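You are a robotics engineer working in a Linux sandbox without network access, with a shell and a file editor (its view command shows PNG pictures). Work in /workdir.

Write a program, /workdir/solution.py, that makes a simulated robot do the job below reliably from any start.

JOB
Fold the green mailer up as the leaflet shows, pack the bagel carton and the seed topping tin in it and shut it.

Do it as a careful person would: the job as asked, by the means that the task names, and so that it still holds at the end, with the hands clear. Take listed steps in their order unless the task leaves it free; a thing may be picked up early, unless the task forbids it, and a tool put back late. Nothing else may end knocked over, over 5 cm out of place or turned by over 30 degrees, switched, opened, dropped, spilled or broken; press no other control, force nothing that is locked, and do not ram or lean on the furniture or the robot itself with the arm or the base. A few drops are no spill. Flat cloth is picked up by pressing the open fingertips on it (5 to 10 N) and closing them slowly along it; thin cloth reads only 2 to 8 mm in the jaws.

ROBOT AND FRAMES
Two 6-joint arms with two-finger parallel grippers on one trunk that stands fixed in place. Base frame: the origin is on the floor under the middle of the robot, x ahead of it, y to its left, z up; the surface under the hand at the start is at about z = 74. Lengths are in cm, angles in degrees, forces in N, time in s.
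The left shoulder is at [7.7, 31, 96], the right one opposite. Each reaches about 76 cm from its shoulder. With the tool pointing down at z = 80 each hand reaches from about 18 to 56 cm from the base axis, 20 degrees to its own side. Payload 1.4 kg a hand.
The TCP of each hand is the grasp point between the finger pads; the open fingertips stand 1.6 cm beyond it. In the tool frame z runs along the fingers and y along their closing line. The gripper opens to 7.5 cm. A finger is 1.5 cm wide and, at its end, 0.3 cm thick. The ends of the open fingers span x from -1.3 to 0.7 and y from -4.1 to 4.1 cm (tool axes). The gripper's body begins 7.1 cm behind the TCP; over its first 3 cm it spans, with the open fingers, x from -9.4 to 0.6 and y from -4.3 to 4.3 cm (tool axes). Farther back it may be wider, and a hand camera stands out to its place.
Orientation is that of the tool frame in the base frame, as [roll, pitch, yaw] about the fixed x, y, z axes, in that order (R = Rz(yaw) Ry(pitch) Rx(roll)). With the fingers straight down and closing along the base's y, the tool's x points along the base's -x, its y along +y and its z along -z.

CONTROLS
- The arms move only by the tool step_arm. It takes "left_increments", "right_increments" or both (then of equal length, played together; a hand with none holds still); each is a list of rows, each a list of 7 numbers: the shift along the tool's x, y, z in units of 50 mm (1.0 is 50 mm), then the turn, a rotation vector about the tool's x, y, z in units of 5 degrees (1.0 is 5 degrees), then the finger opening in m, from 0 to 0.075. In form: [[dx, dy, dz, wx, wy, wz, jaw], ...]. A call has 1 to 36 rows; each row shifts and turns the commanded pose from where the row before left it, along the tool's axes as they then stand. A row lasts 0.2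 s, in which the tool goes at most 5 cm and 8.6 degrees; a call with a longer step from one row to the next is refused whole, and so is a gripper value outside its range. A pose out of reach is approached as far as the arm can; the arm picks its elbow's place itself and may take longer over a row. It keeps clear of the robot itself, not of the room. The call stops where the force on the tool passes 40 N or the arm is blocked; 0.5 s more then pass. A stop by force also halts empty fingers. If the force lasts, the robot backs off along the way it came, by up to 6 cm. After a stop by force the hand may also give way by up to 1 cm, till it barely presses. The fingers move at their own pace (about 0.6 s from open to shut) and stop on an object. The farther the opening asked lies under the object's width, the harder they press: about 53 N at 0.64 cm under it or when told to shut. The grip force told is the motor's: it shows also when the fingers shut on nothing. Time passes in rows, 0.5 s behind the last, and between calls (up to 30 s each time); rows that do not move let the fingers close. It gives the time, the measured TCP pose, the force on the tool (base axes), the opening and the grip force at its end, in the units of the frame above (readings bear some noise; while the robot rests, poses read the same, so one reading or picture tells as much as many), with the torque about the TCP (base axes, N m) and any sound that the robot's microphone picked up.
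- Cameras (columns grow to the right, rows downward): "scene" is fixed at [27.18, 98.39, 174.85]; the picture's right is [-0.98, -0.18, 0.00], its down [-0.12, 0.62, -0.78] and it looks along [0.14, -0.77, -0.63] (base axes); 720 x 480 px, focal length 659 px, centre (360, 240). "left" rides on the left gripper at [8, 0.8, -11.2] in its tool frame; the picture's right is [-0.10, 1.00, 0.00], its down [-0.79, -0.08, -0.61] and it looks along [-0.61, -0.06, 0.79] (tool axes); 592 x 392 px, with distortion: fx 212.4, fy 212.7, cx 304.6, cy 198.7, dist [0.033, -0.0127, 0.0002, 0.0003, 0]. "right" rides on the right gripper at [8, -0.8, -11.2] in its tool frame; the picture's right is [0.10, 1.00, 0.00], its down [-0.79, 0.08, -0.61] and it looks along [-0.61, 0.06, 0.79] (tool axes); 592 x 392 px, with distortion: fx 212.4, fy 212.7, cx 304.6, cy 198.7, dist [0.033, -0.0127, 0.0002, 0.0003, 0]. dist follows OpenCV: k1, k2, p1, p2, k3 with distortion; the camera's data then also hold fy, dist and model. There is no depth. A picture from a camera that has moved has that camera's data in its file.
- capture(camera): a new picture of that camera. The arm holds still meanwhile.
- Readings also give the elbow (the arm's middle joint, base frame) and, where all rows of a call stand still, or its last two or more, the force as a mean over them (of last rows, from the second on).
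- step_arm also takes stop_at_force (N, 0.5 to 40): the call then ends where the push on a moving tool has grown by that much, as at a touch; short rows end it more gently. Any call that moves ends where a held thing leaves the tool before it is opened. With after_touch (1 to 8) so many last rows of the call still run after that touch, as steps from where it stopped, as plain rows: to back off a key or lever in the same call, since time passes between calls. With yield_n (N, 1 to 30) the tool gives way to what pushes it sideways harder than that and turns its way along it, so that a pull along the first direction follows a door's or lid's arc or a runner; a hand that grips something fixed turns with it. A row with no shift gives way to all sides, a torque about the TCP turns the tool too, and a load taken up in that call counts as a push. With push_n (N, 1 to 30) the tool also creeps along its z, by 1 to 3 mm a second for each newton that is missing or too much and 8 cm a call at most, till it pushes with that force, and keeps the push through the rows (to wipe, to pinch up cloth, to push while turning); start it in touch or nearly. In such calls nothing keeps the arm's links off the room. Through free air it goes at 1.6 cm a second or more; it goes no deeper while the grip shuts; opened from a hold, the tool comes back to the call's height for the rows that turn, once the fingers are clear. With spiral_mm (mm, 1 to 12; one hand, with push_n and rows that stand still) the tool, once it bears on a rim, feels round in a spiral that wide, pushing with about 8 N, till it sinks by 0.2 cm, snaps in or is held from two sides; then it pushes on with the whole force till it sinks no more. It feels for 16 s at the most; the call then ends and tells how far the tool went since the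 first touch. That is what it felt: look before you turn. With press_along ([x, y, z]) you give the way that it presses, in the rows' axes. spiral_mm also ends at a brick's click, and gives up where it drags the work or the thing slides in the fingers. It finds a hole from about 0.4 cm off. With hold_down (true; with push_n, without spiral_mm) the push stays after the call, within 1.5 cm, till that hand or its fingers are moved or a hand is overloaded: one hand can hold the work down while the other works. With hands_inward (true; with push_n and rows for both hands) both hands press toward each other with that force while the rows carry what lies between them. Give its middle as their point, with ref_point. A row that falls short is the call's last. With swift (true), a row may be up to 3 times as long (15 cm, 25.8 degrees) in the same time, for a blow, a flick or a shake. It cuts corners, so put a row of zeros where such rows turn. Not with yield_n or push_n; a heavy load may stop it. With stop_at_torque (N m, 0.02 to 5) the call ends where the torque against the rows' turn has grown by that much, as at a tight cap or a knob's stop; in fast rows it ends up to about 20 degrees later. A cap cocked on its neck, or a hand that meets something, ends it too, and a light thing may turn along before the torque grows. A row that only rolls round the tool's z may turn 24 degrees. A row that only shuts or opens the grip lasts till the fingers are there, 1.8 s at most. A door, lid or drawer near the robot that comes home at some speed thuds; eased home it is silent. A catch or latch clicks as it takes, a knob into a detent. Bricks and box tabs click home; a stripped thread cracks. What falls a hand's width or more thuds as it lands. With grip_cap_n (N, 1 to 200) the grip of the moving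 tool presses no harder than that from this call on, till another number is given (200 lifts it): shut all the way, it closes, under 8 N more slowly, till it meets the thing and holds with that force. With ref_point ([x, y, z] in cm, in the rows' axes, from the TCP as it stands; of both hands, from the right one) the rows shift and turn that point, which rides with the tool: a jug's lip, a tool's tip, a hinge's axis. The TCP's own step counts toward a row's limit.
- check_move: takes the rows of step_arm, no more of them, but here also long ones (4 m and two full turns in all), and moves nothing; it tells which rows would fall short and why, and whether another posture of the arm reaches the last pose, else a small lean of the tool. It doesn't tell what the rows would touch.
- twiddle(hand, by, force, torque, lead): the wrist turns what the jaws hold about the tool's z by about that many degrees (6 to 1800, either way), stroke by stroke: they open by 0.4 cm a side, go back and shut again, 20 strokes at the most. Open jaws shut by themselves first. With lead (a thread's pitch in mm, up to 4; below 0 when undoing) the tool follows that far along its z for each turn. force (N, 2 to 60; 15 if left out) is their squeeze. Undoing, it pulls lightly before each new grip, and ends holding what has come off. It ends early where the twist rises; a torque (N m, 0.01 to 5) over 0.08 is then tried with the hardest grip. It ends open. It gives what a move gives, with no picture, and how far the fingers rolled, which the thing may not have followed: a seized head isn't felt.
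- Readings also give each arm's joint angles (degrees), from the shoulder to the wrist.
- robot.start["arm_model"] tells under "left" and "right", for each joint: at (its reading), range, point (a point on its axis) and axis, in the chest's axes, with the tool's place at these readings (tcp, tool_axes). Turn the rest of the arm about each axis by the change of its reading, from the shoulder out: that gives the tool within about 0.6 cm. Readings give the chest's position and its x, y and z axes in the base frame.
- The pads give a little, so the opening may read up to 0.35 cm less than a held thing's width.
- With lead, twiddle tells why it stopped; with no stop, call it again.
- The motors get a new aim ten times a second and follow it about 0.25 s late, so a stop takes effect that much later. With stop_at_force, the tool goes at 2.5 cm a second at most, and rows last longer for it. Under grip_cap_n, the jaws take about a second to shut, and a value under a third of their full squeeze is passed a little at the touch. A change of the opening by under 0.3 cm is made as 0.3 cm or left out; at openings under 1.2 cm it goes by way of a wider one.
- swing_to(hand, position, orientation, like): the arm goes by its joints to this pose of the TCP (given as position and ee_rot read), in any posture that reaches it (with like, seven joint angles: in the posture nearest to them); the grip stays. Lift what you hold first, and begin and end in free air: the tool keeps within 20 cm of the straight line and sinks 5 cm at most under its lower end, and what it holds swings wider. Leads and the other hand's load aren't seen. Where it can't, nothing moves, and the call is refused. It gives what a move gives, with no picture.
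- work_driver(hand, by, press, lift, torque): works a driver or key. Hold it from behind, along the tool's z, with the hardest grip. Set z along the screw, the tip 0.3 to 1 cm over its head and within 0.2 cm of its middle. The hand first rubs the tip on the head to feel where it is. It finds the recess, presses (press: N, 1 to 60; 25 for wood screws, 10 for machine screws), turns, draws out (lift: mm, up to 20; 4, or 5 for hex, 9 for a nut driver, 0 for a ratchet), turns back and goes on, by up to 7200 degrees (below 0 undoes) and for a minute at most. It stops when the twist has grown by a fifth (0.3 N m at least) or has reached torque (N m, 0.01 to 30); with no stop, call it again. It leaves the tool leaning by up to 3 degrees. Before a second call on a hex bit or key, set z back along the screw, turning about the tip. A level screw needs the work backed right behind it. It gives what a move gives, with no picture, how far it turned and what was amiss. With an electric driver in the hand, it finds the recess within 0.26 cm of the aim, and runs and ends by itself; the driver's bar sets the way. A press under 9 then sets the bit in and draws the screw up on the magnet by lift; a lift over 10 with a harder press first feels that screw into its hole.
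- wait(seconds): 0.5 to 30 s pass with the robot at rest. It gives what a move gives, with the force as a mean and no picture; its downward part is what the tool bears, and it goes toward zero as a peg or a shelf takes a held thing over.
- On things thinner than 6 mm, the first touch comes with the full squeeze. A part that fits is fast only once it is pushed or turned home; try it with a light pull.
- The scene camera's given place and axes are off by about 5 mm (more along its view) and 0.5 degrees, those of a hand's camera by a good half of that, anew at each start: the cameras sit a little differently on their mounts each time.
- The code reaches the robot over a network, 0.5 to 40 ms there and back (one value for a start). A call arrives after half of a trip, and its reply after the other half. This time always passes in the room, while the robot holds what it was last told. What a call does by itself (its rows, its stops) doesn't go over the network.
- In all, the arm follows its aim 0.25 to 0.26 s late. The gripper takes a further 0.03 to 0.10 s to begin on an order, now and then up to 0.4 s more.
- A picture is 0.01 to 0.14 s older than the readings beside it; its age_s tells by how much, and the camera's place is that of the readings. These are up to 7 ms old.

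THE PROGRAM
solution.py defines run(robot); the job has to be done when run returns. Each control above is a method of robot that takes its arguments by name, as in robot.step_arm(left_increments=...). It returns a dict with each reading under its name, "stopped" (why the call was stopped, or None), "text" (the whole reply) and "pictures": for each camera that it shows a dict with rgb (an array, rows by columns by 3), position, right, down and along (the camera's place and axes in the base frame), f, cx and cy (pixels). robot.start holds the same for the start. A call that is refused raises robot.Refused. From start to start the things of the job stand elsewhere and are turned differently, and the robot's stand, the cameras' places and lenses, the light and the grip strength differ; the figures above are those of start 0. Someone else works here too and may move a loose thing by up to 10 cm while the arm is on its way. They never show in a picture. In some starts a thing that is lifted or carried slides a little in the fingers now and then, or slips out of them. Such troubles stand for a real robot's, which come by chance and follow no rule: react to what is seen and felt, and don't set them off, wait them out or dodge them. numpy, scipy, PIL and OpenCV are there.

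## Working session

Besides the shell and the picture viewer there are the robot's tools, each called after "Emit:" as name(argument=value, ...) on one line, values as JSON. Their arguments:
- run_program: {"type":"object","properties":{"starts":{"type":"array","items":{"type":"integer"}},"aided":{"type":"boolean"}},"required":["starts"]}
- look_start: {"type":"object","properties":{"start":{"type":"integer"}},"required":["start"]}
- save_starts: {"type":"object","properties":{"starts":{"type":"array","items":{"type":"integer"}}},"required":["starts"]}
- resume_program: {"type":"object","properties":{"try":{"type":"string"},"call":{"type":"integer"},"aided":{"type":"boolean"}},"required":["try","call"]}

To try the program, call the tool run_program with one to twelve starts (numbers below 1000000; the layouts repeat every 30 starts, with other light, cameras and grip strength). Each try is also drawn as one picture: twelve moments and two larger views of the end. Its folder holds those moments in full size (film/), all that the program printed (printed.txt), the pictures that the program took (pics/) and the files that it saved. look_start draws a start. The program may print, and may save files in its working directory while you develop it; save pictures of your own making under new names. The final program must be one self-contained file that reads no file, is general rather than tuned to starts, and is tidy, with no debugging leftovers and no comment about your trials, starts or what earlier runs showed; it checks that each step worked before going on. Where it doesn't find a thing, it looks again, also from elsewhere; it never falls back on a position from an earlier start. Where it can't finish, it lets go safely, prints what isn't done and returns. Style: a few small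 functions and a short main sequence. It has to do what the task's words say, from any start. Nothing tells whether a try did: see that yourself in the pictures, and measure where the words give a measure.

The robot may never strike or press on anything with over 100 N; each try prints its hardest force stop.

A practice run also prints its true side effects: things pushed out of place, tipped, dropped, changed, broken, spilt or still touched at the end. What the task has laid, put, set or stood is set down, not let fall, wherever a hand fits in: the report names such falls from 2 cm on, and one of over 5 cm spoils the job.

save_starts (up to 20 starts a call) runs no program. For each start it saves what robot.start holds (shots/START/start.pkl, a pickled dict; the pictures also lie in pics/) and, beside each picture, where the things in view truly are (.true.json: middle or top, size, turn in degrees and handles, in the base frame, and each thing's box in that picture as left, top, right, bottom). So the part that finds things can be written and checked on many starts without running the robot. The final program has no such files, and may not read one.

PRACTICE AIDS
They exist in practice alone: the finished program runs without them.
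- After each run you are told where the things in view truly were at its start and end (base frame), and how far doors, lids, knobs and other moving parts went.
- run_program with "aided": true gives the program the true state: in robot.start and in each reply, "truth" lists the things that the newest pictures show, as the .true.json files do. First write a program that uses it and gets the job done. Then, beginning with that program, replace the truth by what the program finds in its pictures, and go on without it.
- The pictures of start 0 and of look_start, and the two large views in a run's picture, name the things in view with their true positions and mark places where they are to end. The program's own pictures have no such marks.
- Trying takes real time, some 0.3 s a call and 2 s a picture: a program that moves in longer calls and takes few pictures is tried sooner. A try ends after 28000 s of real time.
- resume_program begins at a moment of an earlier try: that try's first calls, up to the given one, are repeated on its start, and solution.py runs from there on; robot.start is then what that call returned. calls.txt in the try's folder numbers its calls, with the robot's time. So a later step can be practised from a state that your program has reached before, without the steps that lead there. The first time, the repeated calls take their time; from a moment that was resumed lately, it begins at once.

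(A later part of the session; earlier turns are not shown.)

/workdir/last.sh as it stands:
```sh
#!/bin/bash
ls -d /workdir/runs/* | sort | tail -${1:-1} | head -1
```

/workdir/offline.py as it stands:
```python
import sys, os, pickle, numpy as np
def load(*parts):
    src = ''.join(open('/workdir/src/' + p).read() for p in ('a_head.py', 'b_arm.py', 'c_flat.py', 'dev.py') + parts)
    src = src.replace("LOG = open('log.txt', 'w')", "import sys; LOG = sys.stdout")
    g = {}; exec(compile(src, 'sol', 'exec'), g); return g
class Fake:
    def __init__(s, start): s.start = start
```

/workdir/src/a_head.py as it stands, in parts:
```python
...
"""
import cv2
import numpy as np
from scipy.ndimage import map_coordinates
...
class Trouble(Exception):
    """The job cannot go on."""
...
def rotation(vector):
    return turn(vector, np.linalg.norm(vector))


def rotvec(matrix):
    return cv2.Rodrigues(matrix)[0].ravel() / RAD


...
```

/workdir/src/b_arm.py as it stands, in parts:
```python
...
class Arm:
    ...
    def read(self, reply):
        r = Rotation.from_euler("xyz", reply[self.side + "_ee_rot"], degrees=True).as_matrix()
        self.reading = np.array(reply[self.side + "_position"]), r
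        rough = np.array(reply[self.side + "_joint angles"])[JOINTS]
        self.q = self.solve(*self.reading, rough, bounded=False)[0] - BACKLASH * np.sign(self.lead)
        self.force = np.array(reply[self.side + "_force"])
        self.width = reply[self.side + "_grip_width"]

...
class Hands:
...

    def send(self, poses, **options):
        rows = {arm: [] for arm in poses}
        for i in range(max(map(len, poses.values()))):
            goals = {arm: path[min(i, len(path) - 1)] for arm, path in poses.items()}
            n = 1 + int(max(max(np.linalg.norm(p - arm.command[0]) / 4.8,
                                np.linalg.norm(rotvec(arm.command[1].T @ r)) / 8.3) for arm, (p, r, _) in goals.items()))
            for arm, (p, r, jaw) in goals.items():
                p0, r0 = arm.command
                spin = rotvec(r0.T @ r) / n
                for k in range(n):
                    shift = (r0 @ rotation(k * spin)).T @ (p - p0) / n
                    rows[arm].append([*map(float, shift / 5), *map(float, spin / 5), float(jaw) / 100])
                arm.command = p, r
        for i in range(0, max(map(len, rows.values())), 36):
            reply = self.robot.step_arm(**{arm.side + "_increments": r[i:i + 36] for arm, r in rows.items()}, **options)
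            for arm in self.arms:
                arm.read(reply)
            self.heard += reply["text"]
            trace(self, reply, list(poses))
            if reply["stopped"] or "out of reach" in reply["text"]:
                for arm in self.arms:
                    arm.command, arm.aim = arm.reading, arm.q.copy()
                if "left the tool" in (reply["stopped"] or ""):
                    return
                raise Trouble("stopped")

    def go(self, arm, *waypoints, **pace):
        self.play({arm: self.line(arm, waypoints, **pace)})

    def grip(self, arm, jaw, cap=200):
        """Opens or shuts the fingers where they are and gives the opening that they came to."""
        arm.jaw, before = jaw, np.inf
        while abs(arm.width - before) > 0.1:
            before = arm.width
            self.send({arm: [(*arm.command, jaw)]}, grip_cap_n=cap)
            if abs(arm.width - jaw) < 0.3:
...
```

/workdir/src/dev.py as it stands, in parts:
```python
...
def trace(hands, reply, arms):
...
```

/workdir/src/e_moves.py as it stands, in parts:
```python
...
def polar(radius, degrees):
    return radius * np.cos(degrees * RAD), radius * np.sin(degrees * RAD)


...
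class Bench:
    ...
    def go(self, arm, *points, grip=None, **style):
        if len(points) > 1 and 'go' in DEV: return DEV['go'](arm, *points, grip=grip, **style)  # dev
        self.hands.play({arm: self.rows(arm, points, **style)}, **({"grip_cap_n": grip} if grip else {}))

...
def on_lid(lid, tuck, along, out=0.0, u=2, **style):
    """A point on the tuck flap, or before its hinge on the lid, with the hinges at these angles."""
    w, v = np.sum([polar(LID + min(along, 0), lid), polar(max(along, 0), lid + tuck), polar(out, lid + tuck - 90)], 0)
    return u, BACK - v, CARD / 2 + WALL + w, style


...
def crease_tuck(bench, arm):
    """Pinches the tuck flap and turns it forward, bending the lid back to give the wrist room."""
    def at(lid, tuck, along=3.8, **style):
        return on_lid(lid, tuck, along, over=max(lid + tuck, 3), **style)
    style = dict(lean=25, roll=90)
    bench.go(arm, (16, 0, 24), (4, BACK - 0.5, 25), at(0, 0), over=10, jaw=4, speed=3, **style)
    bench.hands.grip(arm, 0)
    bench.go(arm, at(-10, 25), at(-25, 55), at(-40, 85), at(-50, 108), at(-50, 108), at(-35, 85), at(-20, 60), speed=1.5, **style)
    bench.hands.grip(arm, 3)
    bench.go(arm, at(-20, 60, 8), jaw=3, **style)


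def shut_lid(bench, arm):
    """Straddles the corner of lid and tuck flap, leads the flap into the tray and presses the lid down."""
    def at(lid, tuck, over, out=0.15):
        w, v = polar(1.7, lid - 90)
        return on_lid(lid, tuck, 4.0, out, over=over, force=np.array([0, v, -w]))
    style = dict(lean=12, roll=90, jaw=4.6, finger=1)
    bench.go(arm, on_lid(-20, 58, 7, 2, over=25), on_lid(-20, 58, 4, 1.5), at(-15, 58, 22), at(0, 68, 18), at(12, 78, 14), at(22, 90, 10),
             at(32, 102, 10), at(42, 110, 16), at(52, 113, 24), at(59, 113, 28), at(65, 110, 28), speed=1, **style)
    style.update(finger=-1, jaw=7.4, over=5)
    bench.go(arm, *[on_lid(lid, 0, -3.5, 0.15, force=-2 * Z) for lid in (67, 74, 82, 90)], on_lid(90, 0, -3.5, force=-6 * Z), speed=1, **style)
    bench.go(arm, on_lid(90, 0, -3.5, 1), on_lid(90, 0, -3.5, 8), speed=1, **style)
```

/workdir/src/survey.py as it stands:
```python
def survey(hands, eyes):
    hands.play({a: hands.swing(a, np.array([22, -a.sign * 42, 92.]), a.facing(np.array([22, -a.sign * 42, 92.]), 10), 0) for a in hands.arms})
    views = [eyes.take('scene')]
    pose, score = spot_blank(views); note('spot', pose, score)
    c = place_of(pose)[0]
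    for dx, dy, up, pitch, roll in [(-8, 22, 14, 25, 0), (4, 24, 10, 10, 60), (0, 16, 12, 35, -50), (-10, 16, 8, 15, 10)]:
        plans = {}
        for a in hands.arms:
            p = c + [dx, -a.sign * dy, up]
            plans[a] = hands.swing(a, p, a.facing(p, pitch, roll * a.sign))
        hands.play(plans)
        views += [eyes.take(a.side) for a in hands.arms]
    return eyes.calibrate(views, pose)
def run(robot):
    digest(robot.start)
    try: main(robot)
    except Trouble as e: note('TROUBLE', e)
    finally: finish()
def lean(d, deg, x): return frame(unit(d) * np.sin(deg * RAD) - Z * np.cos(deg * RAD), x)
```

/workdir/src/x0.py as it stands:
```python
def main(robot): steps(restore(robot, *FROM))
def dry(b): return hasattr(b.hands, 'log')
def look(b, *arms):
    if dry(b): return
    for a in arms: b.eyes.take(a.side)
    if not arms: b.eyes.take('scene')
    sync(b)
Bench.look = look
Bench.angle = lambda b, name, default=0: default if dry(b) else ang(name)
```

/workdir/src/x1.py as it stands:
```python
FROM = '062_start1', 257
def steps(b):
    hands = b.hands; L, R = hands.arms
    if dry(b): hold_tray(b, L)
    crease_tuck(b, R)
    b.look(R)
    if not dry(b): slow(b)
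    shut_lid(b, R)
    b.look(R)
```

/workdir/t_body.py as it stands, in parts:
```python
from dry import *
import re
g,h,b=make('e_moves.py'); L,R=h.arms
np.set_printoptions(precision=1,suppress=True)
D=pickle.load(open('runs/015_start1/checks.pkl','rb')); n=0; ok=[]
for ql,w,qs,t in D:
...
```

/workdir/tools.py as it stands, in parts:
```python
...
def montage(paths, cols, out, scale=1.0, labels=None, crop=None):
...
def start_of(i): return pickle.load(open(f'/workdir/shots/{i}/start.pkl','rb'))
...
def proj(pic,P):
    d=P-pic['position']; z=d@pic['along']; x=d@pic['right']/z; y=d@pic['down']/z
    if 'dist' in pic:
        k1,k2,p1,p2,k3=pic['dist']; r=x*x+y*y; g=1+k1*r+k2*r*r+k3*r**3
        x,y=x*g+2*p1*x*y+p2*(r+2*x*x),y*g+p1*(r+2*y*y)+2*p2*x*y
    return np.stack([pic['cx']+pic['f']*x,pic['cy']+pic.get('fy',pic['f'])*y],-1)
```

Emit:
resume_program(try="062_start1", call=257, aided=true)

```text
start 1: the program ran to its end; ended at 426 s after 25 calls; force stops 0; side effects: post box left side is still touched; post box left roll is still touched; picture: runs/065_start1/film.png
truly, at the start (base frame, cm): green mailer middle [37.5, -7.0, 74.1], turned -91.0 degrees; bagel carton middle [49.2, 28.5, 75.1], turned 33.0 degrees; green mailer inside top [37.9, -7.0, 74.3], turned -91.0 degrees; seed topping tin middle [47.7, -26.5, 74.8], turned -11.0 degrees; green mailer right inner wall middle [37.3, -26.4, 74.1], turned to 0.0 degrees (shut 90.0, open 0.0); green mailer right wall top middle [37.3, -23.0, 74.1], turned to 0.0 degrees (shut 90.0, open 0.0); green mailer right front ear middle [28.7, -18.4, 74.1], turned to -0.0 degrees (shut 90.0, open 0.0); green mailer left inner wall middle [37.7, 12.4, 74.1], turned to 0.0 degrees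 (shut 90.0, open 0.0); green mailer right outer wall middle [37.3, -19.5, 74.1], turned to -0.0 degrees (shut 90.0, open 0.0); green mailer left wall top middle [37.7, 9.0, 74.1], turned to 0.0 degrees (shut 90.0, open 0.0); green mailer right back ear middle [46.0, -18.6, 74.1], turned to 0.0 degrees (shut 90.0, open 0.0)
truly, at the end (base frame, cm): green mailer middle [40.4, -2.9, 74.1], turned -92.0 degrees; bagel carton middle [40.8, -2.5, 75.4], turned -91.0 degrees; seed topping tin middle [40.9, -3.0, 77.3], turned 72.0 degrees; green mailer left wall top middle [40.7, 6.0, 80.5], turned to 89.0 degrees (shut 90.0, open 0.0); green mailer left lid wing middle [40.5, 4.8, 82.3], turned to 100.3 degrees (shut 90.0, open 0.0); green mailer tuck flap middle [34.8, -2.8, 87.4], turned to 44.8 degrees (shut 90.0, open 0.0); green mailer left outer wall middle [40.7, 6.4, 77.3], turned to 90.4 degrees (shut 90.0, open 0.0); green mailer lid middle [41.8, -3.0, 84.0], turned to 48.0 degrees (shut 90.0, open 0.0); green mailer right lid wing middle [40.0, -10.6, 82.3], turned to 103.0 degrees (shut 90.0, open 0.0); green mailer front wall middle [34.8, -2.8, 77.3], turned to 89.9 degrees (shut 90.0, open 0.0); green mailer right wall top middle [40.1, -12.0, 80.5], turned to 88.0 degrees (shut 90.0, open 0.0); green mailer back wall middle [46.0, -3.1, 77.3], turned to 91.2 degrees (shut 90.0, open 0.0); green mailer right front ear middle [37.0, -11.9, 77.2], turned to 89.5 degrees (shut 90.0, open 0.0); green mailer right inner wall middle [40.1, -11.6, 77.4], turned to 91.3 degrees (shut 90.0, open 0.0); green mailer right outer wall middle [40.1, -12.3, 77.3], turned to 89.6 degrees (shut 90.0, open 0.0); leaflet middle [81.0, 10.0, 87.3], turned -96.0 degrees
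truly, parts that move: green mailer right inner wall turns from 90 (shut) to 0 (open) degrees: 0 at the start, 0 to 91.3 on the way, 91.3 at the end; green mailer right wall top turns from 90 (shut) to 0 (open) degrees: 0 at the start, 0 to 88 on the way, 88 at the end; green mailer right front ear turns from 90 (shut) to 0 (open) degrees: -0 at the start, -0 to 89.5 on the way, 89.5 at the end; green mailer left inner wall turns from 90 (shut) to 0 (open) degrees: 0 at the start, 0 to 90.4 on the way, 90.4 at the end; green mailer right outer wall turns from 90 (shut) to 0 (open) degrees: -0 at the start, -0 to 89.6 on the way, 89.6 at the end; green mailer left wall top turns from 90 (shut) to 0 (open) degrees: 0 at the start, 0 to 89 on the way, 89 at the end; green mailer right back ear turns from 90 (shut) to 0 (open) degrees: 0 at the start, 0 to 0 on the way, 0 at the end; green mailer right lid wing turns from 90 (shut) to 0 (open) degrees: 103.1 at the start, 103 to 103.1 on the way, 103 at the end
```

```bash
cd /workdir && cat $(./last.sh)/log.txt | cut -c1-200
```

```text
258  R(2.1 5.5 21.1) e(0.1 -0.1 -0.1) F(5 -11 -4) j4.0   
259  R(2.0 5.5 21.0) e(0.0 -0.1 -0.2) F(3 -6 -0) j0.2 tf=3  
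260  R(2.1 7.0 19.5) e(0.1 0.1 -0.2) F(-1 -1 -1) j0.2 bw=89 fw=90 l=-17 tf=59  
261  R(2.1 7.0 19.4) e(0.1 0.1 -0.2) F(-0 0 -2) j3.0 l=-16 tf=50  
262  R(1.9 4.2 22.9) e(-0.1 -0.0 0.0) F(-2 2 -1) j3.0   
264  R(2.0 8.7 24.5) e(0.0 -0.1 0.1) F(-0 -2 -1) j4.6 lbe=90  
265  R(2.0 10.1 21.6) e(-0.0 -0.1 -0.2) F(3 -5 0) j4.6   
266  R(2.2 7.5 20.6) e(0.2 -0.5 -0.3) F(-5 7 4) j4.6 bw=90 l=-8 tf=54  
267  R(2.1 4.0 19.7) e(0.1 -0.2 -0.1) F(-3 6 2) j4.6 bw=91 l=5 tf=59  
268  R(2.0 1.2 17.7) e(0.0 -0.5 -0.2) F(-3 5 2) j4.6 l=18 tf=68  
269  R(2.0 -0.7 15.8) e(0.0 -0.7 0.1) F(-0 1 4) j4.6 l=29 tf=73  
270  R(2.0 -2.1 13.4) e(0.0 -1.2 -0.1) F(-3 4 3) j4.6 l=41 tf=80  
271  R(2.0 -3.2 11.2) e(0.0 -1.7 -0.6) F(-5 5 3) j4.6 l=54 riw=91 tf=81  
272  R(2.0 -3.8 9.4) e(0.0 -1.7 -0.9) F(-3 0 2) j4.6 l=64 tf=82  
273  R(1.9 -4.1 8.3) e(-0.1 -1.6 -0.9) F(-5 3 1) j4.6 l=70  
274  R(2.0 -4.2 7.3) e(-0.0 -1.4 -0.9) F(-1 -1 4) j4.6 l=78 tf=76  
275  R(2.2 -4.6 9.0) e(0.2 0.3 -0.2) F(3 -4 0) j7.5 l=67 tf=54  
276  R(2.2 -4.8 8.4) e(0.2 0.4 0.0) F(-1 3 4) j7.5 l=72 tf=50  
277  R(2.1 -5.1 7.3) e(0.1 0.3 -0.0) F(-2 5 3) j7.5 l=81  
278  R(2.1 -5.1 6.6) e(0.1 0.4 0.3) F(2 1 6) j7.5 l=86 tf=46  
279  R(2.2 -5.2 6.5) e(0.2 0.3 0.4) F(0 1 10) j7.5 tf=41  
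280  R(2.1 -5.1 7.2) e(0.1 0.4 0.1) F(1 -0 -2) j7.5 l=81 tf=40  
281  R(2.1 -5.4 13.9) e(0.1 0.1 -0.2) F(0 -0 -2) j7.5 bw=91 l=48 tf=45  
```

```bash
cd /workdir && python3 - <<'EOF'
p='/workdir/src/e_moves.py'; s=open(p).read()
s=s.replace("at(-10, 25), at(-25, 55), at(-40, 85), at(-50, 108), at(-50, 108), at(-35, 85), at(-20, 60), speed=1.5","at(-10, 25), at(-25, 55), at(-42, 85), *[at(-58, 113)] * 6, at(-40, 85), at(-24, 62), speed=1.5")
s=s.replace("at(-20, 60, 8), jaw=3","at(-24, 62, 8), jaw=3")
s=s[:s.index('def shut_lid')]+'''def shut_lid(bench, arm):
    """Straddles the corner of lid and tuck flap, leads the flap into the tray and presses the lid down."""
    def at(lid, tuck, over, push):
        w, v = np.add(polar(push, lid + tuck + 90), polar(np.clip(lid / 30, 0, 1), lid + 90))
        return on_lid(lid, tuck, 4.2, 0.15, over=over, force=np.array([0, -v, w]))
    style = dict(lean=12, roll=90, jaw=4.5, finger=1)
    bench.go(arm, on_lid(-22, 60, 7, 2, over=25), on_lid(-22, 60, 4.5, 1.5), at(-18, 62, 22, 0), at(-8, 70, 20, 1), at(0, 82, 18, 2), at(8, 95, 16, 3),
             at(18, 106, 18, 4), at(30, 112, 22, 4.5), at(42, 114, 28, 4.5), at(52, 114, 34, 4.5), at(59, 114, 36, 4.5), at(66, 110, 36, 4), speed=1, **style)
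    style.update(finger=-1, jaw=7.4, over=5)
    bench.go(arm, *[on_lid(lid, 0, -3, 0.15, force=-2 * Z) for lid in (68, 74, 82, 90)], on_lid(90, 0, -3, force=-6 * Z), speed=1, **style)
    bench.go(arm, on_lid(90, 0, -3, 1), on_lid(90, 0, -3, 8), speed=1, **style)
'''
open(p,'w').write(s)
EOF
python3 dry.py e_moves.py,f_items.py,x0.py,x1.py 39.7,-2.6,-91 | cut -c1-150; ./mk.sh e_moves.py f_items.py survey.py x0.py x1.py
```

```text
14 rows L(-8.8 -0.5 6.7)(19 31 113 13 58 28) | guard 23.0 fing/fing phys 26.4 low 9.3 lim 42 trunk 15 lid -2.5 wr 4.6
17 rows R(2.0 5.7 21.2)(30 34 62 67 70 -57) | guard 12.4 fing/fing phys 12.5 low 19.3 lim 19 trunk 15 lid -2.9 wr 13.5
21 rows R(2.0 7.8 19.5)(36 14 109 12 90 -62) | guard 7.1 fing/body phys 7.2 low 15.1 lim 28 trunk 15 lid -6.7 wr 4.6
 2 rows R(2.0 5.2 22.8)(39 7 109 19 92 -60) | guard 10.9 fing/fing phys 11.7 low 22.4 lim 55 trunk 15 lid -2.6 wr 13.1
35 rows R(2.0 -3.0 8.1)(53 19 128 -0 110 -46) | guard 6.8 fing/body phys 5.2 low 9.4 lim 30 trunk 8 lid -7.1 wr 9.7
11 rows R(2.0 -6.0 6.1)(45 27 109 32 85 -44) | guard 3.8 fing/body phys 4.5 low 10.1 lim 47 trunk 10 lid 5.5 wr 6.4
 8 rows R(2.0 -6.0 14.1)(45 20 99 49 85 -44) | guard 5.5 fing/body phys 4.5 low 11.1 lim 37 trunk 16 lid 6.2 wr 6.7
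```

Emit:
resume_program(try="062_start1", call=257, aided=true)

```text
start 1: the program ran to its end; ended at 429 s after 26 calls; force stops 0; side effects: none; picture: runs/066_start1/film.png
truly, at the start (base frame, cm): green mailer middle [37.5, -7.0, 74.1], turned -91.0 degrees; bagel carton middle [49.2, 28.5, 75.1], turned 33.0 degrees; green mailer inside top [37.9, -7.0, 74.3], turned -91.0 degrees; seed topping tin middle [47.7, -26.5, 74.8], turned -11.0 degrees; green mailer right inner wall middle [37.3, -26.4, 74.1], turned to 0.0 degrees (shut 90.0, open 0.0); green mailer right wall top middle [37.3, -23.0, 74.1], turned to 0.0 degrees (shut 90.0, open 0.0); green mailer right front ear middle [28.7, -18.4, 74.1], turned to -0.0 degrees (shut 90.0, open 0.0); green mailer left inner wall middle [37.7, 12.4, 74.1], turned to 0.0 degrees (shut 90.0, open 0.0); green mailer right outer wall middle [37.3, -19.5, 74.1], turned to -0.0 degrees (shut 90.0, open 0.0); green mailer left wall top middle [37.7, 9.0, 74.1], turned to 0.0 degrees (shut 90.0, open 0.0); green mailer right back ear middle [46.0, -18.6, 74.1], turned to 0.0 degrees (shut 90.0, open 0.0)
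truly, at the end (base frame, cm): green mailer middle [40.3, -3.1, 74.1], turned -92.0 degrees; bagel carton middle [40.7, -2.7, 75.4], turned -92.0 degrees; seed topping tin middle [40.7, -3.1, 77.3], turned 72.0 degrees; green mailer left wall top middle [40.7, 5.9, 80.5], turned to 88.9 degrees (shut 90.0, open 0.0); green mailer left lid wing middle [40.5, 4.7, 82.5], turned to 100.2 degrees (shut 90.0, open 0.0); green mailer tuck flap middle [35.0, -2.9, 87.2], turned to 55.0 degrees (shut 90.0, open 0.0); green mailer left outer wall middle [40.7, 6.2, 77.3], turned to 89.6 degrees (shut 90.0, open 0.0); green mailer lid middle [41.7, -3.2, 84.1], turned to 46.7 degrees (shut 90.0, open 0.0); green mailer right lid wing middle [39.9, -10.8, 82.5], turned to 103.0 degrees (shut 90.0, open 0.0); green mailer front wall middle [34.7, -2.9, 77.3], turned to 90.4 degrees (shut 90.0, open 0.0); green mailer right wall top middle [40.0, -12.1, 80.5], turned to 88.0 degrees (shut 90.0, open 0.0); green mailer back wall middle [45.9, -3.3, 77.3], turned to 91.2 degrees (shut 90.0, open 0.0); green mailer right inner wall middle [40.0, -11.8, 77.4], turned to 91.3 degrees (shut 90.0, open 0.0); green mailer right outer wall middle [39.9, -12.5, 77.3], turned to 89.6 degrees (shut 90.0, open 0.0); leaflet middle [81.0, 10.0, 87.3], turned -96.0 degrees
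truly, parts that move: green mailer right inner wall turns from 90 (shut) to 0 (open) degrees: 0 at the start, 0 to 91.3 on the way, 91.3 at the end; green mailer right wall top turns from 90 (shut) to 0 (open) degrees: 0 at the start, 0 to 88 on the way, 88 at the end; green mailer right front ear turns from 90 (shut) to 0 (open) degrees: -0 at the start, -0 to -0 on the way, -0 at the end; green mailer left inner wall turns from 90 (shut) to 0 (open) degrees: 0 at the start, 0 to 90.4 on the way, 90.4 at the end; green mailer right outer wall turns from 90 (shut) to 0 (open) degrees: -0 at the start, -0 to 89.6 on the way, 89.6 at the end; green mailer left wall top turns from 90 (shut) to 0 (open) degrees: 0 at the start, 0 to 89 on the way, 88.9 at the end; green mailer right back ear turns from 90 (shut) to 0 (open) degrees: 0 at the start, 0 to 0 on the way, 0 at the end; green mailer right lid wing turns from 90 (shut) to 0 (open) degrees: 103.1 at the start, 103 to 103.1 on the way, 103 at the end
```

```bash
cd /workdir && cat $(./last.sh)/log.txt | cut -c1-200
```

```text
258  R(2.2 5.5 21.0) e(0.2 -0.1 -0.3) F(5 -9 -4) j4.0   
259  R(2.1 5.5 21.0) e(0.1 -0.2 -0.2) F(2 -3 -0) j0.2 tf=2  
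260  R(2.1 7.9 19.2) e(0.1 0.1 -0.2) F(-2 4 -1) j0.2 bw=89 l=-22 tf=62  
261  R(2.1 7.9 19.2) e(0.0 0.1 -0.2) F(1 1 -2) j3.0 fw=90 tf=55  
262  R(1.9 5.1 22.7) e(-0.1 -0.1 -0.0) F(-4 5 0) j3.0   
264  R(2.0 9.0 24.4) e(0.0 -0.0 0.0) F(7 -10 -6) j4.5 lbe=90  
265  R(1.9 10.2 22.0) e(-0.1 -0.0 -0.0) F(-0 0 3) j4.5   
266  R(2.2 8.6 20.9) e(0.2 0.3 0.0) F(-4 6 2) j4.5 bw=90 l=-15 tf=58  
267  R(2.2 5.8 20.1) e(0.2 0.2 -0.1) F(-4 7 3) j4.5 l=-6 tf=70  
268  R(2.1 3.8 18.6) e(0.1 0.2 -0.3) F(-5 7 4) j4.5 bw=91 tf=85  
269  R(2.1 2.2 16.8) e(0.1 0.1 -0.3) F(-2 2 3) j4.5 l=11 tf=97  
270  R(2.1 1.0 15.2) e(0.1 0.2 -0.1) F(-3 4 4) j4.5 l=21 tf=108  
271  R(2.1 0.1 13.9) e(0.1 0.6 0.4) F(-2 3 5) j4.5 l=30 tf=115  
272  R(2.2 -1.1 12.3) e(0.2 0.5 0.4) F(-5 2 2) j4.5 l=38 riw=91  
273  R(2.1 -1.7 11.1) e(0.1 0.6 0.7) F(-3 -0 4) j4.6 l=45  
274  R(2.0 -2.0 10.0) e(0.0 0.6 0.8) F(0 -3 6) j4.6 l=53  
275  R(1.9 -2.2 9.0) e(-0.1 0.7 1.0) F(0 -0 1) j4.6 M(40.7 -3.0 -91) l=60 tf=114 stopped in row 2 (right hand): the held thing left the tool; the commanded pose is now the measured one 
276  R(1.9 -4.3 9.5) e(-0.1 1.0 0.3) F(5 -3 1) j7.4 l=62 tf=66  
277  R(1.9 -4.7 8.7) e(-0.1 1.0 0.2) F(1 1 4) j7.4 l=69  
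278  R(1.9 -5.0 7.6) e(-0.1 0.9 0.2) F(-0 1 4) j7.4 l=78  
279  R(1.9 -5.1 6.8) e(-0.1 0.9 0.5) F(1 0 5) j7.4 l=84 tf=60  
280  R(1.9 -5.2 6.6) e(-0.1 0.8 0.5) F(1 -0 8) j7.4 l=85 tf=55  
281  R(1.9 -5.1 7.2) e(-0.1 0.9 0.1) F(3 -1 -1) j7.4 l=81  
282  R(2.2 -5.8 14.0) e(0.2 0.2 -0.1) F(3 -1 -2) j7.4 M(40.3 -3.1 -92) bw=91 l=47  
```

```bash
cd /workdir && python3 - <<'EOF'
p='/workdir/src/b_arm.py'; s=open(p).read()
a=s.index('    def send('); b=s.index('    def go(self, arm, *waypoints')
s=s[:a]+'''    def send(self, poses, **options):
        """Commands the read poses {arm: [(place, axes, jaw)]}, going on where something slips from the jaws."""
        done, count = 0, max(map(len, poses.values()))
        while done < count:
            rows, ends = {arm: [] for arm in poses}, []
            for i in range(done, count):
                goals = {arm: path[min(i, len(path) - 1)] for arm, path in poses.items()}
                n = 1 + int(max(max(np.linalg.norm(p - arm.command[0]) / 4.8,
                                    np.linalg.norm(rotvec(arm.command[1].T @ r)) / 8.3) for arm, (p, r, _) in goals.items()))
                if len(ends) + n > 36:
                    break
                ends += [i] * (n - 1) + [i + 1]
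                for arm, (p, r, jaw) in goals.items():
                    p0, r0 = arm.command
                    spin = rotvec(r0.T @ r) / n
                    for k in range(n):
                        shift = (r0 @ rotation(k * spin)).T @ (p - p0) / n
                        rows[arm].append([*map(float, shift / 5), *map(float, spin / 5), float(jaw) / 100])
                    arm.command = p, r
            reply = self.robot.step_arm(**{arm.side + "_increments": r for arm, r in rows.items()}, **options)
            for arm in self.arms:
                arm.read(reply)
            self.heard += reply["text"]
            done = ends[-1]
            trace(self, reply, list(poses))
            if reply["stopped"] or "out of reach" in reply["text"]:
                slip = re.search(r"row (\\d+).*left the tool", reply["stopped"] or "")
                for arm in poses:
                    arm.command = arm.reading
                    arm.aim = arm.aim if slip else arm.q.copy()
                if not slip:
                    raise Trouble("an arm was stopped")
                done = ends[int(slip[1]) - 1]

'''+s[b:]
open(p,'w').write(s)
p='/workdir/src/a_head.py'; s=open(p).read()
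s=s.replace('import cv2\n','import re\n\nimport cv2\n'); open(p,'w').write(s)
p='/workdir/src/e_moves.py'; s=open(p).read()
s=s.replace("polar(np.clip(lid / 30, 0, 1), lid + 90)","polar(np.clip(lid / 20, 0, 2.5), lid + 90)").replace("on_lid(lid, tuck, 4.2, 0.15, over=over","on_lid(lid, tuck, 3.9, 0.15, over=over").replace("jaw=4.5, finger=1","jaw=4.4, finger=1")
s=s.replace("at(59, 114, 36, 4.5), at(66, 110, 36, 4), speed","at(59, 114, 36, 4.5), at(66, 112, 32, 4.5), at(72, 108, 26, 4), speed").replace("(68, 74, 82, 90)","(72, 77, 83, 90)")
open(p,'w').write(s)
EOF
sed -i "s/^FROM.*/FROM = '066_start1', 263/; /crease_tuck/d" src/x1.py; ./mk.sh e_moves.py f_items.py survey.py x0.py x1.py
```

```text
(no output)
```

Emit:
resume_program(try="066_start1", call=263, aided=true)

```text
start 1: the program ran to its end; ended at 429 s after 22 calls; force stops 0; side effects: post box left side is still touched; post box left roll is still touched; picture: runs/067_start1/film.png
truly, at the start (base frame, cm): green mailer middle [37.5, -7.0, 74.1], turned -91.0 degrees; bagel carton middle [49.2, 28.5, 75.1], turned 33.0 degrees; green mailer inside top [37.9, -7.0, 74.3], turned -91.0 degrees; seed topping tin middle [47.7, -26.5, 74.8], turned -11.0 degrees; green mailer right inner wall middle [37.3, -26.4, 74.1], turned to 0.0 degrees (shut 90.0, open 0.0); green mailer right wall top middle [37.3, -23.0, 74.1], turned to 0.0 degrees (shut 90.0, open 0.0); green mailer right front ear middle [28.7, -18.4, 74.1], turned to -0.0 degrees (shut 90.0, open 0.0); green mailer left inner wall middle [37.7, 12.4, 74.1], turned to 0.0 degrees (shut 90.0, open 0.0); green mailer right outer wall middle [37.3, -19.5, 74.1], turned to -0.0 degrees (shut 90.0, open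 0.0); green mailer left wall top middle [37.7, 9.0, 74.1], turned to 0.0 degrees (shut 90.0, open 0.0); green mailer right back ear middle [46.0, -18.6, 74.1], turned to 0.0 degrees (shut 90.0, open 0.0)
truly, at the end (base frame, cm): green mailer middle [40.4, -3.0, 74.1], turned -92.0 degrees; bagel carton middle [40.8, -2.5, 75.4], turned -91.0 degrees; seed topping tin middle [40.9, -3.0, 77.3], turned 72.0 degrees; green mailer left wall top middle [40.7, 6.0, 80.5], turned to 89.0 degrees (shut 90.0, open 0.0); green mailer left outer wall middle [40.7, 6.3, 77.3], turned to 90.4 degrees (shut 90.0, open 0.0); green mailer left lid wing middle [40.8, 4.8, 77.9], turned to 100.3 degrees (shut 90.0, open 0.0); green mailer left inner wall middle [40.7, 5.6, 77.4], turned to 90.4 degrees (shut 90.0, open 0.0); green mailer lid middle [40.4, -3.0, 80.2], turned to 91.2 degrees (shut 90.0, open 0.0); green mailer tuck flap middle [35.0, -2.8, 77.2], turned to 88.4 degrees (shut 90.0, open 0.0); green mailer front wall middle [34.7, -2.8, 77.3], turned to 89.2 degrees (shut 90.0, open 0.0); green mailer right wall top middle [40.1, -12.0, 80.5], turned to 88.0 degrees (shut 90.0, open 0.0); green mailer back wall middle [46.0, -3.1, 77.3], turned to 91.2 degrees (shut 90.0, open 0.0); green mailer right lid wing middle [40.3, -10.6, 78.0], turned to 103.0 degrees (shut 90.0, open 0.0); green mailer right front ear middle [37.0, -11.9, 77.2], turned to 89.5 degrees (shut 90.0, open 0.0); green mailer right inner wall middle [40.2, -11.6, 77.4], turned to 91.3 degrees (shut 90.0, open 0.0); green mailer right outer wall middle [40.1, -12.3, 77.3], turned to 89.6 degrees (shut 90.0, open 0.0)
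truly, parts that move: green mailer right inner wall turns from 90 (shut) to 0 (open) degrees: 0 at the start, 0 to 91.3 on the way, 91.3 at the end; green mailer right wall top turns from 90 (shut) to 0 (open) degrees: 0 at the start, 0 to 88 on the way, 88 at the end; green mailer right front ear turns from 90 (shut) to 0 (open) degrees: -0 at the start, -0 to 89.5 on the way, 89.5 at the end; green mailer left inner wall turns from 90 (shut) to 0 (open) degrees: 0 at the start, 0 to 90.4 on the way, 90.4 at the end; green mailer right outer wall turns from 90 (shut) to 0 (open) degrees: -0 at the start, -0 to 89.6 on the way, 89.6 at the end; green mailer left wall top turns from 90 (shut) to 0 (open) degrees: 0 at the start, 0 to 89 on the way, 89 at the end; green mailer right back ear turns from 90 (shut) to 0 (open) degrees: 0 at the start, 0 to 0 on the way, 0 at the end; green mailer right lid wing turns from 90 (shut) to 0 (open) degrees: 103.1 at the start, 103 to 103.1 on the way, 103 at the end
```

```bash
cd /workdir && cat $(./last.sh)/log.txt | cut -c1-200
```

```text
265  R(2.1 9.0 24.4) e(0.1 -0.0 0.1) F(7 -9 -5) j4.4   
266  R(2.0 10.2 21.8) e(0.0 0.0 -0.2) F(-5 4 2) j4.4   
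267  R(2.1 9.0 20.8) e(0.1 0.5 0.1) F(-3 5 2) j4.4 l=-16 tf=58  
268  R(2.1 6.1 19.9) e(0.1 0.2 -0.1) F(3 -0 -0) j4.4 bw=90 l=-7 tf=70  
269  R(2.0 4.1 18.6) e(0.0 0.2 -0.2) F(-3 6 3) j4.4 tf=84  
270  R(2.0 2.3 16.9) e(0.0 -0.1 -0.3) F(-2 2 4) j4.4 l=11 tf=96  
271  R(2.0 1.2 15.4) e(0.0 0.1 -0.1) F(-4 4 5) j4.4 l=21 tf=106  
272  R(2.1 0.1 13.9) e(0.1 0.4 0.1) F(-2 2 3) j4.4 l=29 tf=115  
273  R(2.1 -1.3 12.1) e(0.1 0.2 -0.1) F(-3 3 3) j4.4 l=38 riw=91  
274  R(2.0 -1.9 11.0) e(0.0 0.3 0.3) F(-3 2 2) j4.4 l=46  
275  R(2.0 -2.2 9.8) e(0.0 0.3 0.3) F(-2 -0 5) j4.5 l=54  
276  R(1.8 -2.3 8.7) e(-0.2 0.4 0.5) F(2 -8 5) j4.5 l=63  
277  R(1.8 -2.3 7.6) e(-0.2 0.6 0.7) F(2 -6 5) j4.5 l=73  
278  R(1.7 -4.3 8.9) e(-0.3 1.2 0.1) F(5 -4 -0) j7.4 M(40.4 -3.0 -92) fw=88 l=65 tf=103  
279  R(1.8 -4.5 8.4) e(-0.2 1.3 0.3) F(-1 5 4) j7.4 fw=89 l=70 tf=102  
280  R(1.8 -4.7 7.6) e(-0.2 1.2 0.4) F(2 -0 5) j7.4 l=76 tf=100  
281  R(1.8 -4.9 6.5) e(-0.2 1.1 0.2) F(2 2 4) j7.4 l=86 tf=93  
282  R(2.0 -5.2 5.9) e(-0.0 0.8 -0.2) F(3 -0 5) j7.4 l=91 tf=88  
283  R(2.3 -5.9 6.7) e(0.3 0.1 -0.4) F(-4 3 -2) j7.4   
284  R(2.2 -6.0 14.0) e(0.2 0.0 -0.1) F(1 -0 -3) j7.4 bw=91  
```

```bash
cd /workdir && cat > tmp/plans.py <<'EOF'
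import sys; sys.path.insert(0,'/workdir')
from tools import *
from offline import *
g=load('e_moves.py')
ims=[]
k=2.6
for i in range(30):
    pic=start_of(i)['pictures']['scene']
    xs=np.arange(105,8,-1/k); ys=np.arange(62,-62,-1/k)
    P=np.stack([*np.meshgrid(ys,xs)[::-1],np.full((len(xs),len(ys)),74.)],-1)
    px=proj(pic,P).astype(np.float32)
    im=cv2.remap(pic['rgb'][:,:,::-1].copy(),px[...,0],px[...,1],cv2.INTER_LINEAR)
    im=np.clip(im*(170/np.percentile(im,80)),0,255).astype(np.uint8)
    f=lambda x,y:(int((62-y)*k),int((105-x)*k))
    o=g['OUTLINE']@g['turn']([0,0,1],-90)[:2,:2].T+[39,0]
    cv2.polylines(im,[np.array([f(*p) for p in o])],True,(0,0,255),1)
    ims.append(im)
montage(ims,6,'/workdir/tmp/m.png',1,list(range(30)))
EOF
python3 tmp/plans.py
```

```text
(no output)
```

View /workdir/tmp/m.png

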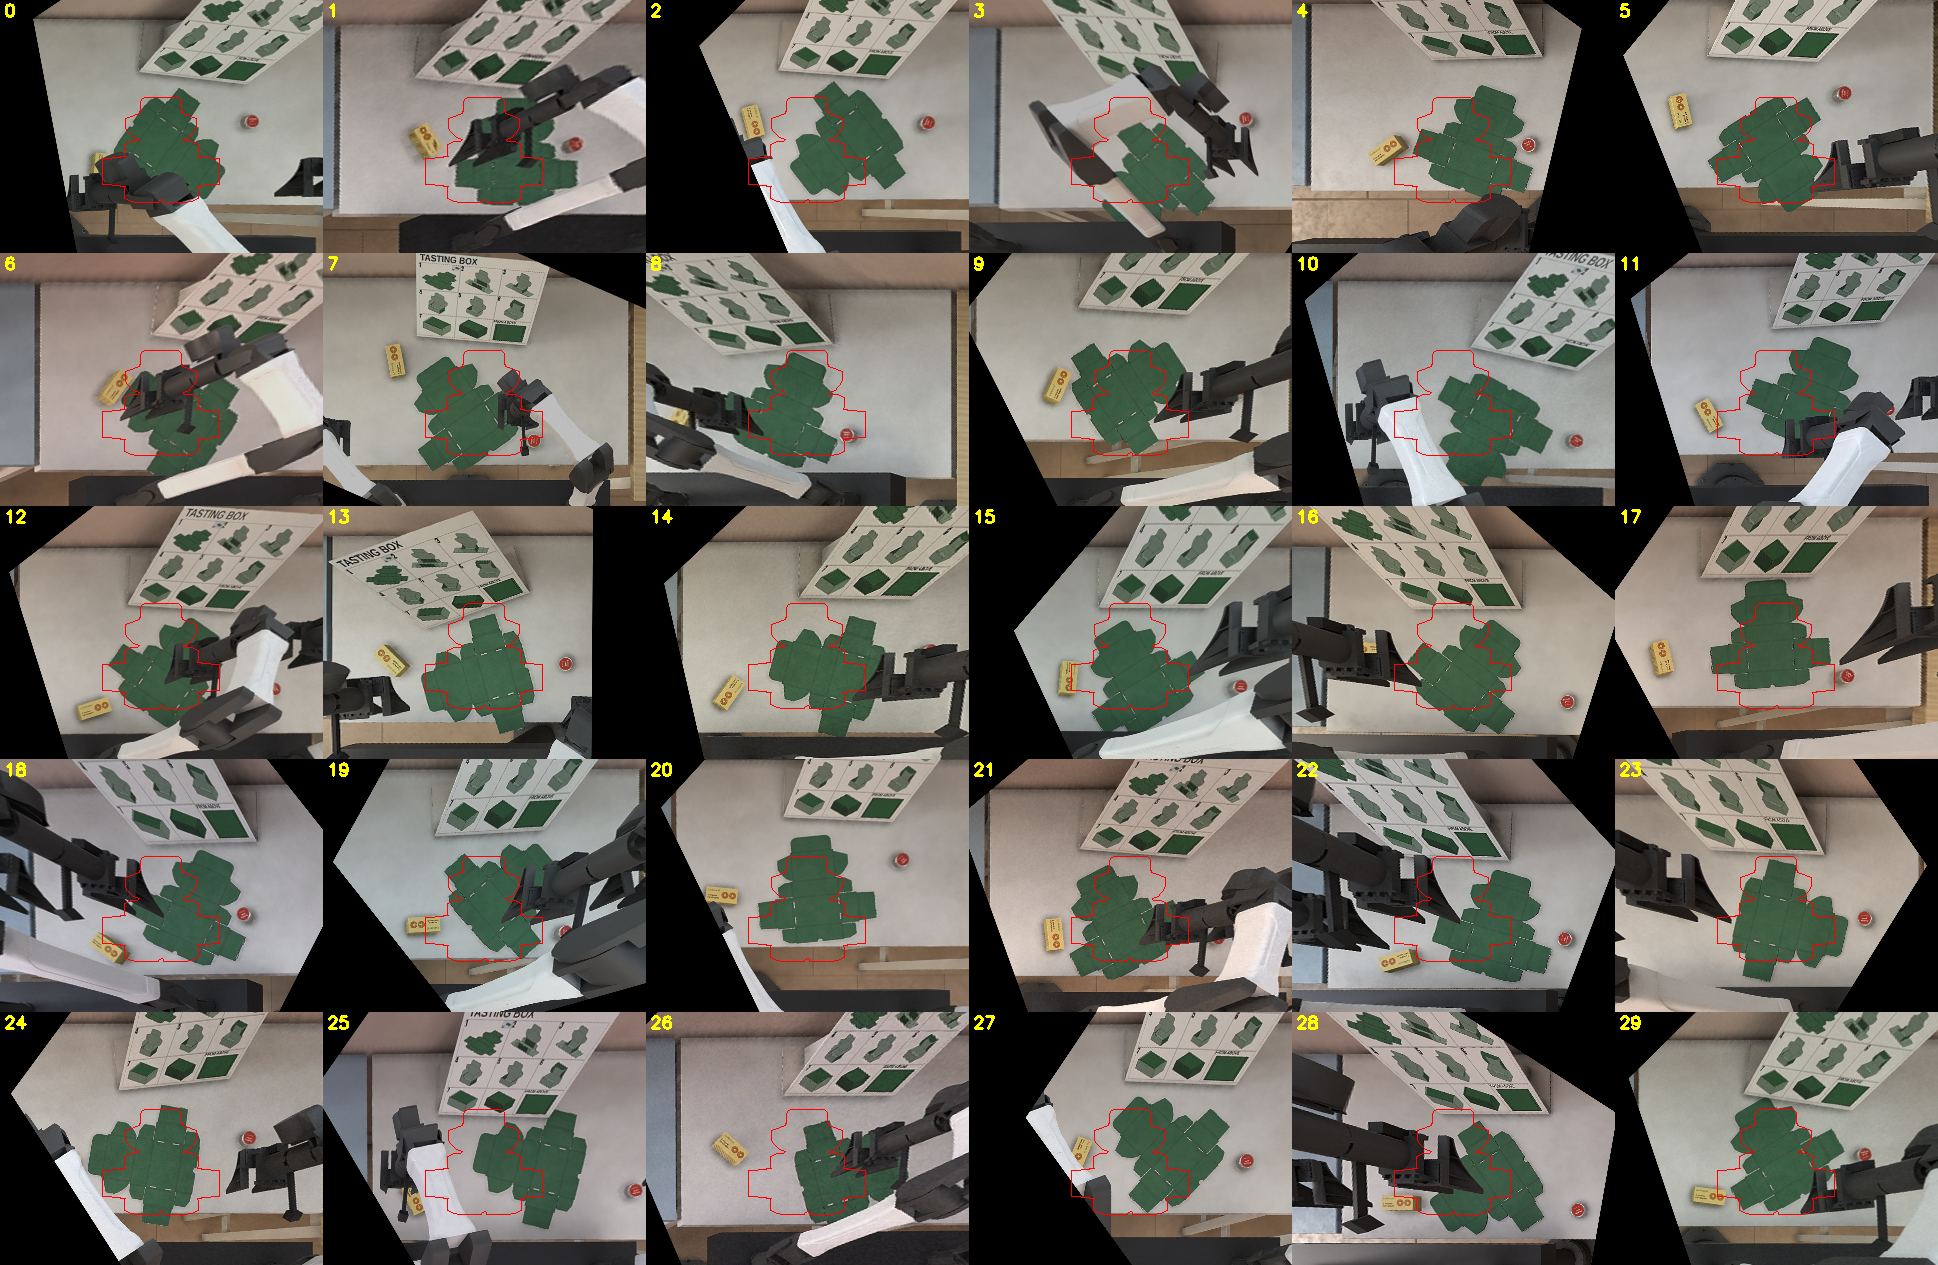

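```bash
cd /workdir && cat t_d1.py | head -60; for r in runs/0{0,1,2}*; do echo $r $(wc -l < $r/calls.txt) $(grep -c -i "drag" $r/solution.py); done | tr '\n' ';'
```

```text
from dry import *
g,h,b=make('e_moves.py')
lift=lambda u:((u,-12,0),dict(pitch=5,roll=90,jaw=7,finger=1))
print('check',pair(b,((2,6.5,.3),dict(lean=25,roll=90,jaw=7)),lift(3)))
for u in (3,0):
  for l in [((0,6.5,.3),dict(lean=45,roll=90,jaw=7)),((2,6.5,.3),dict(lean=40,roll=90,jaw=7)),((2,6.5,.3),dict(lean=30,roll=-90,jaw=7))]:
    for lean in (0,20,35):
      print(u,l,lean,'%.1f %s %.1f'%pair(b,l,((u,-12,0),dict(pitch=5,lean=lean,roll=90,jaw=7,finger=1))), '%.1f %s %.1f'%pair(b,l,((u,-9,5),dict(pitch=5,lean=lean,roll=90,jaw=7,finger=1))),'%.1f %s %.1f'%pair(b,l,((u,-3,4),dict(pitch=40,lean=lean,roll=90,jaw=4,finger=1))))
runs/003_start17 22 0;runs/004_start17 28 0;runs/005_start1 28 0;runs/006_start1 67 0;runs/006_start21 67 0;runs/006_start4 67 0;runs/007_start21 27 0;runs/008_start1 36 0;runs/009_start1 64 0;runs/010_start1 20 0;runs/011_start1 64 0;runs/012_start1 49 0;runs/013_start1 43 0;runs/014_start1 24 0;runs/015_start1 801 0;runs/016_start1 28 0;runs/017_start1 97 0;runs/018_start1 42 0;runs/019_start1 63 0;runs/020_start17 24 0;runs/020_start20 24 0;runs/020_start21 24 0;runs/020_start31 24 0;runs/020_start4 24 0;runs/021_start31 23 0;runs/022_start31 42 0;runs/023_start31 20 0;runs/024_start31 29 0;runs/025_start31 59 0;runs/026_start1 45 0;runs/027_start1 48 0;runs/028_start1 48 0;runs/029_start1 61 0;
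```

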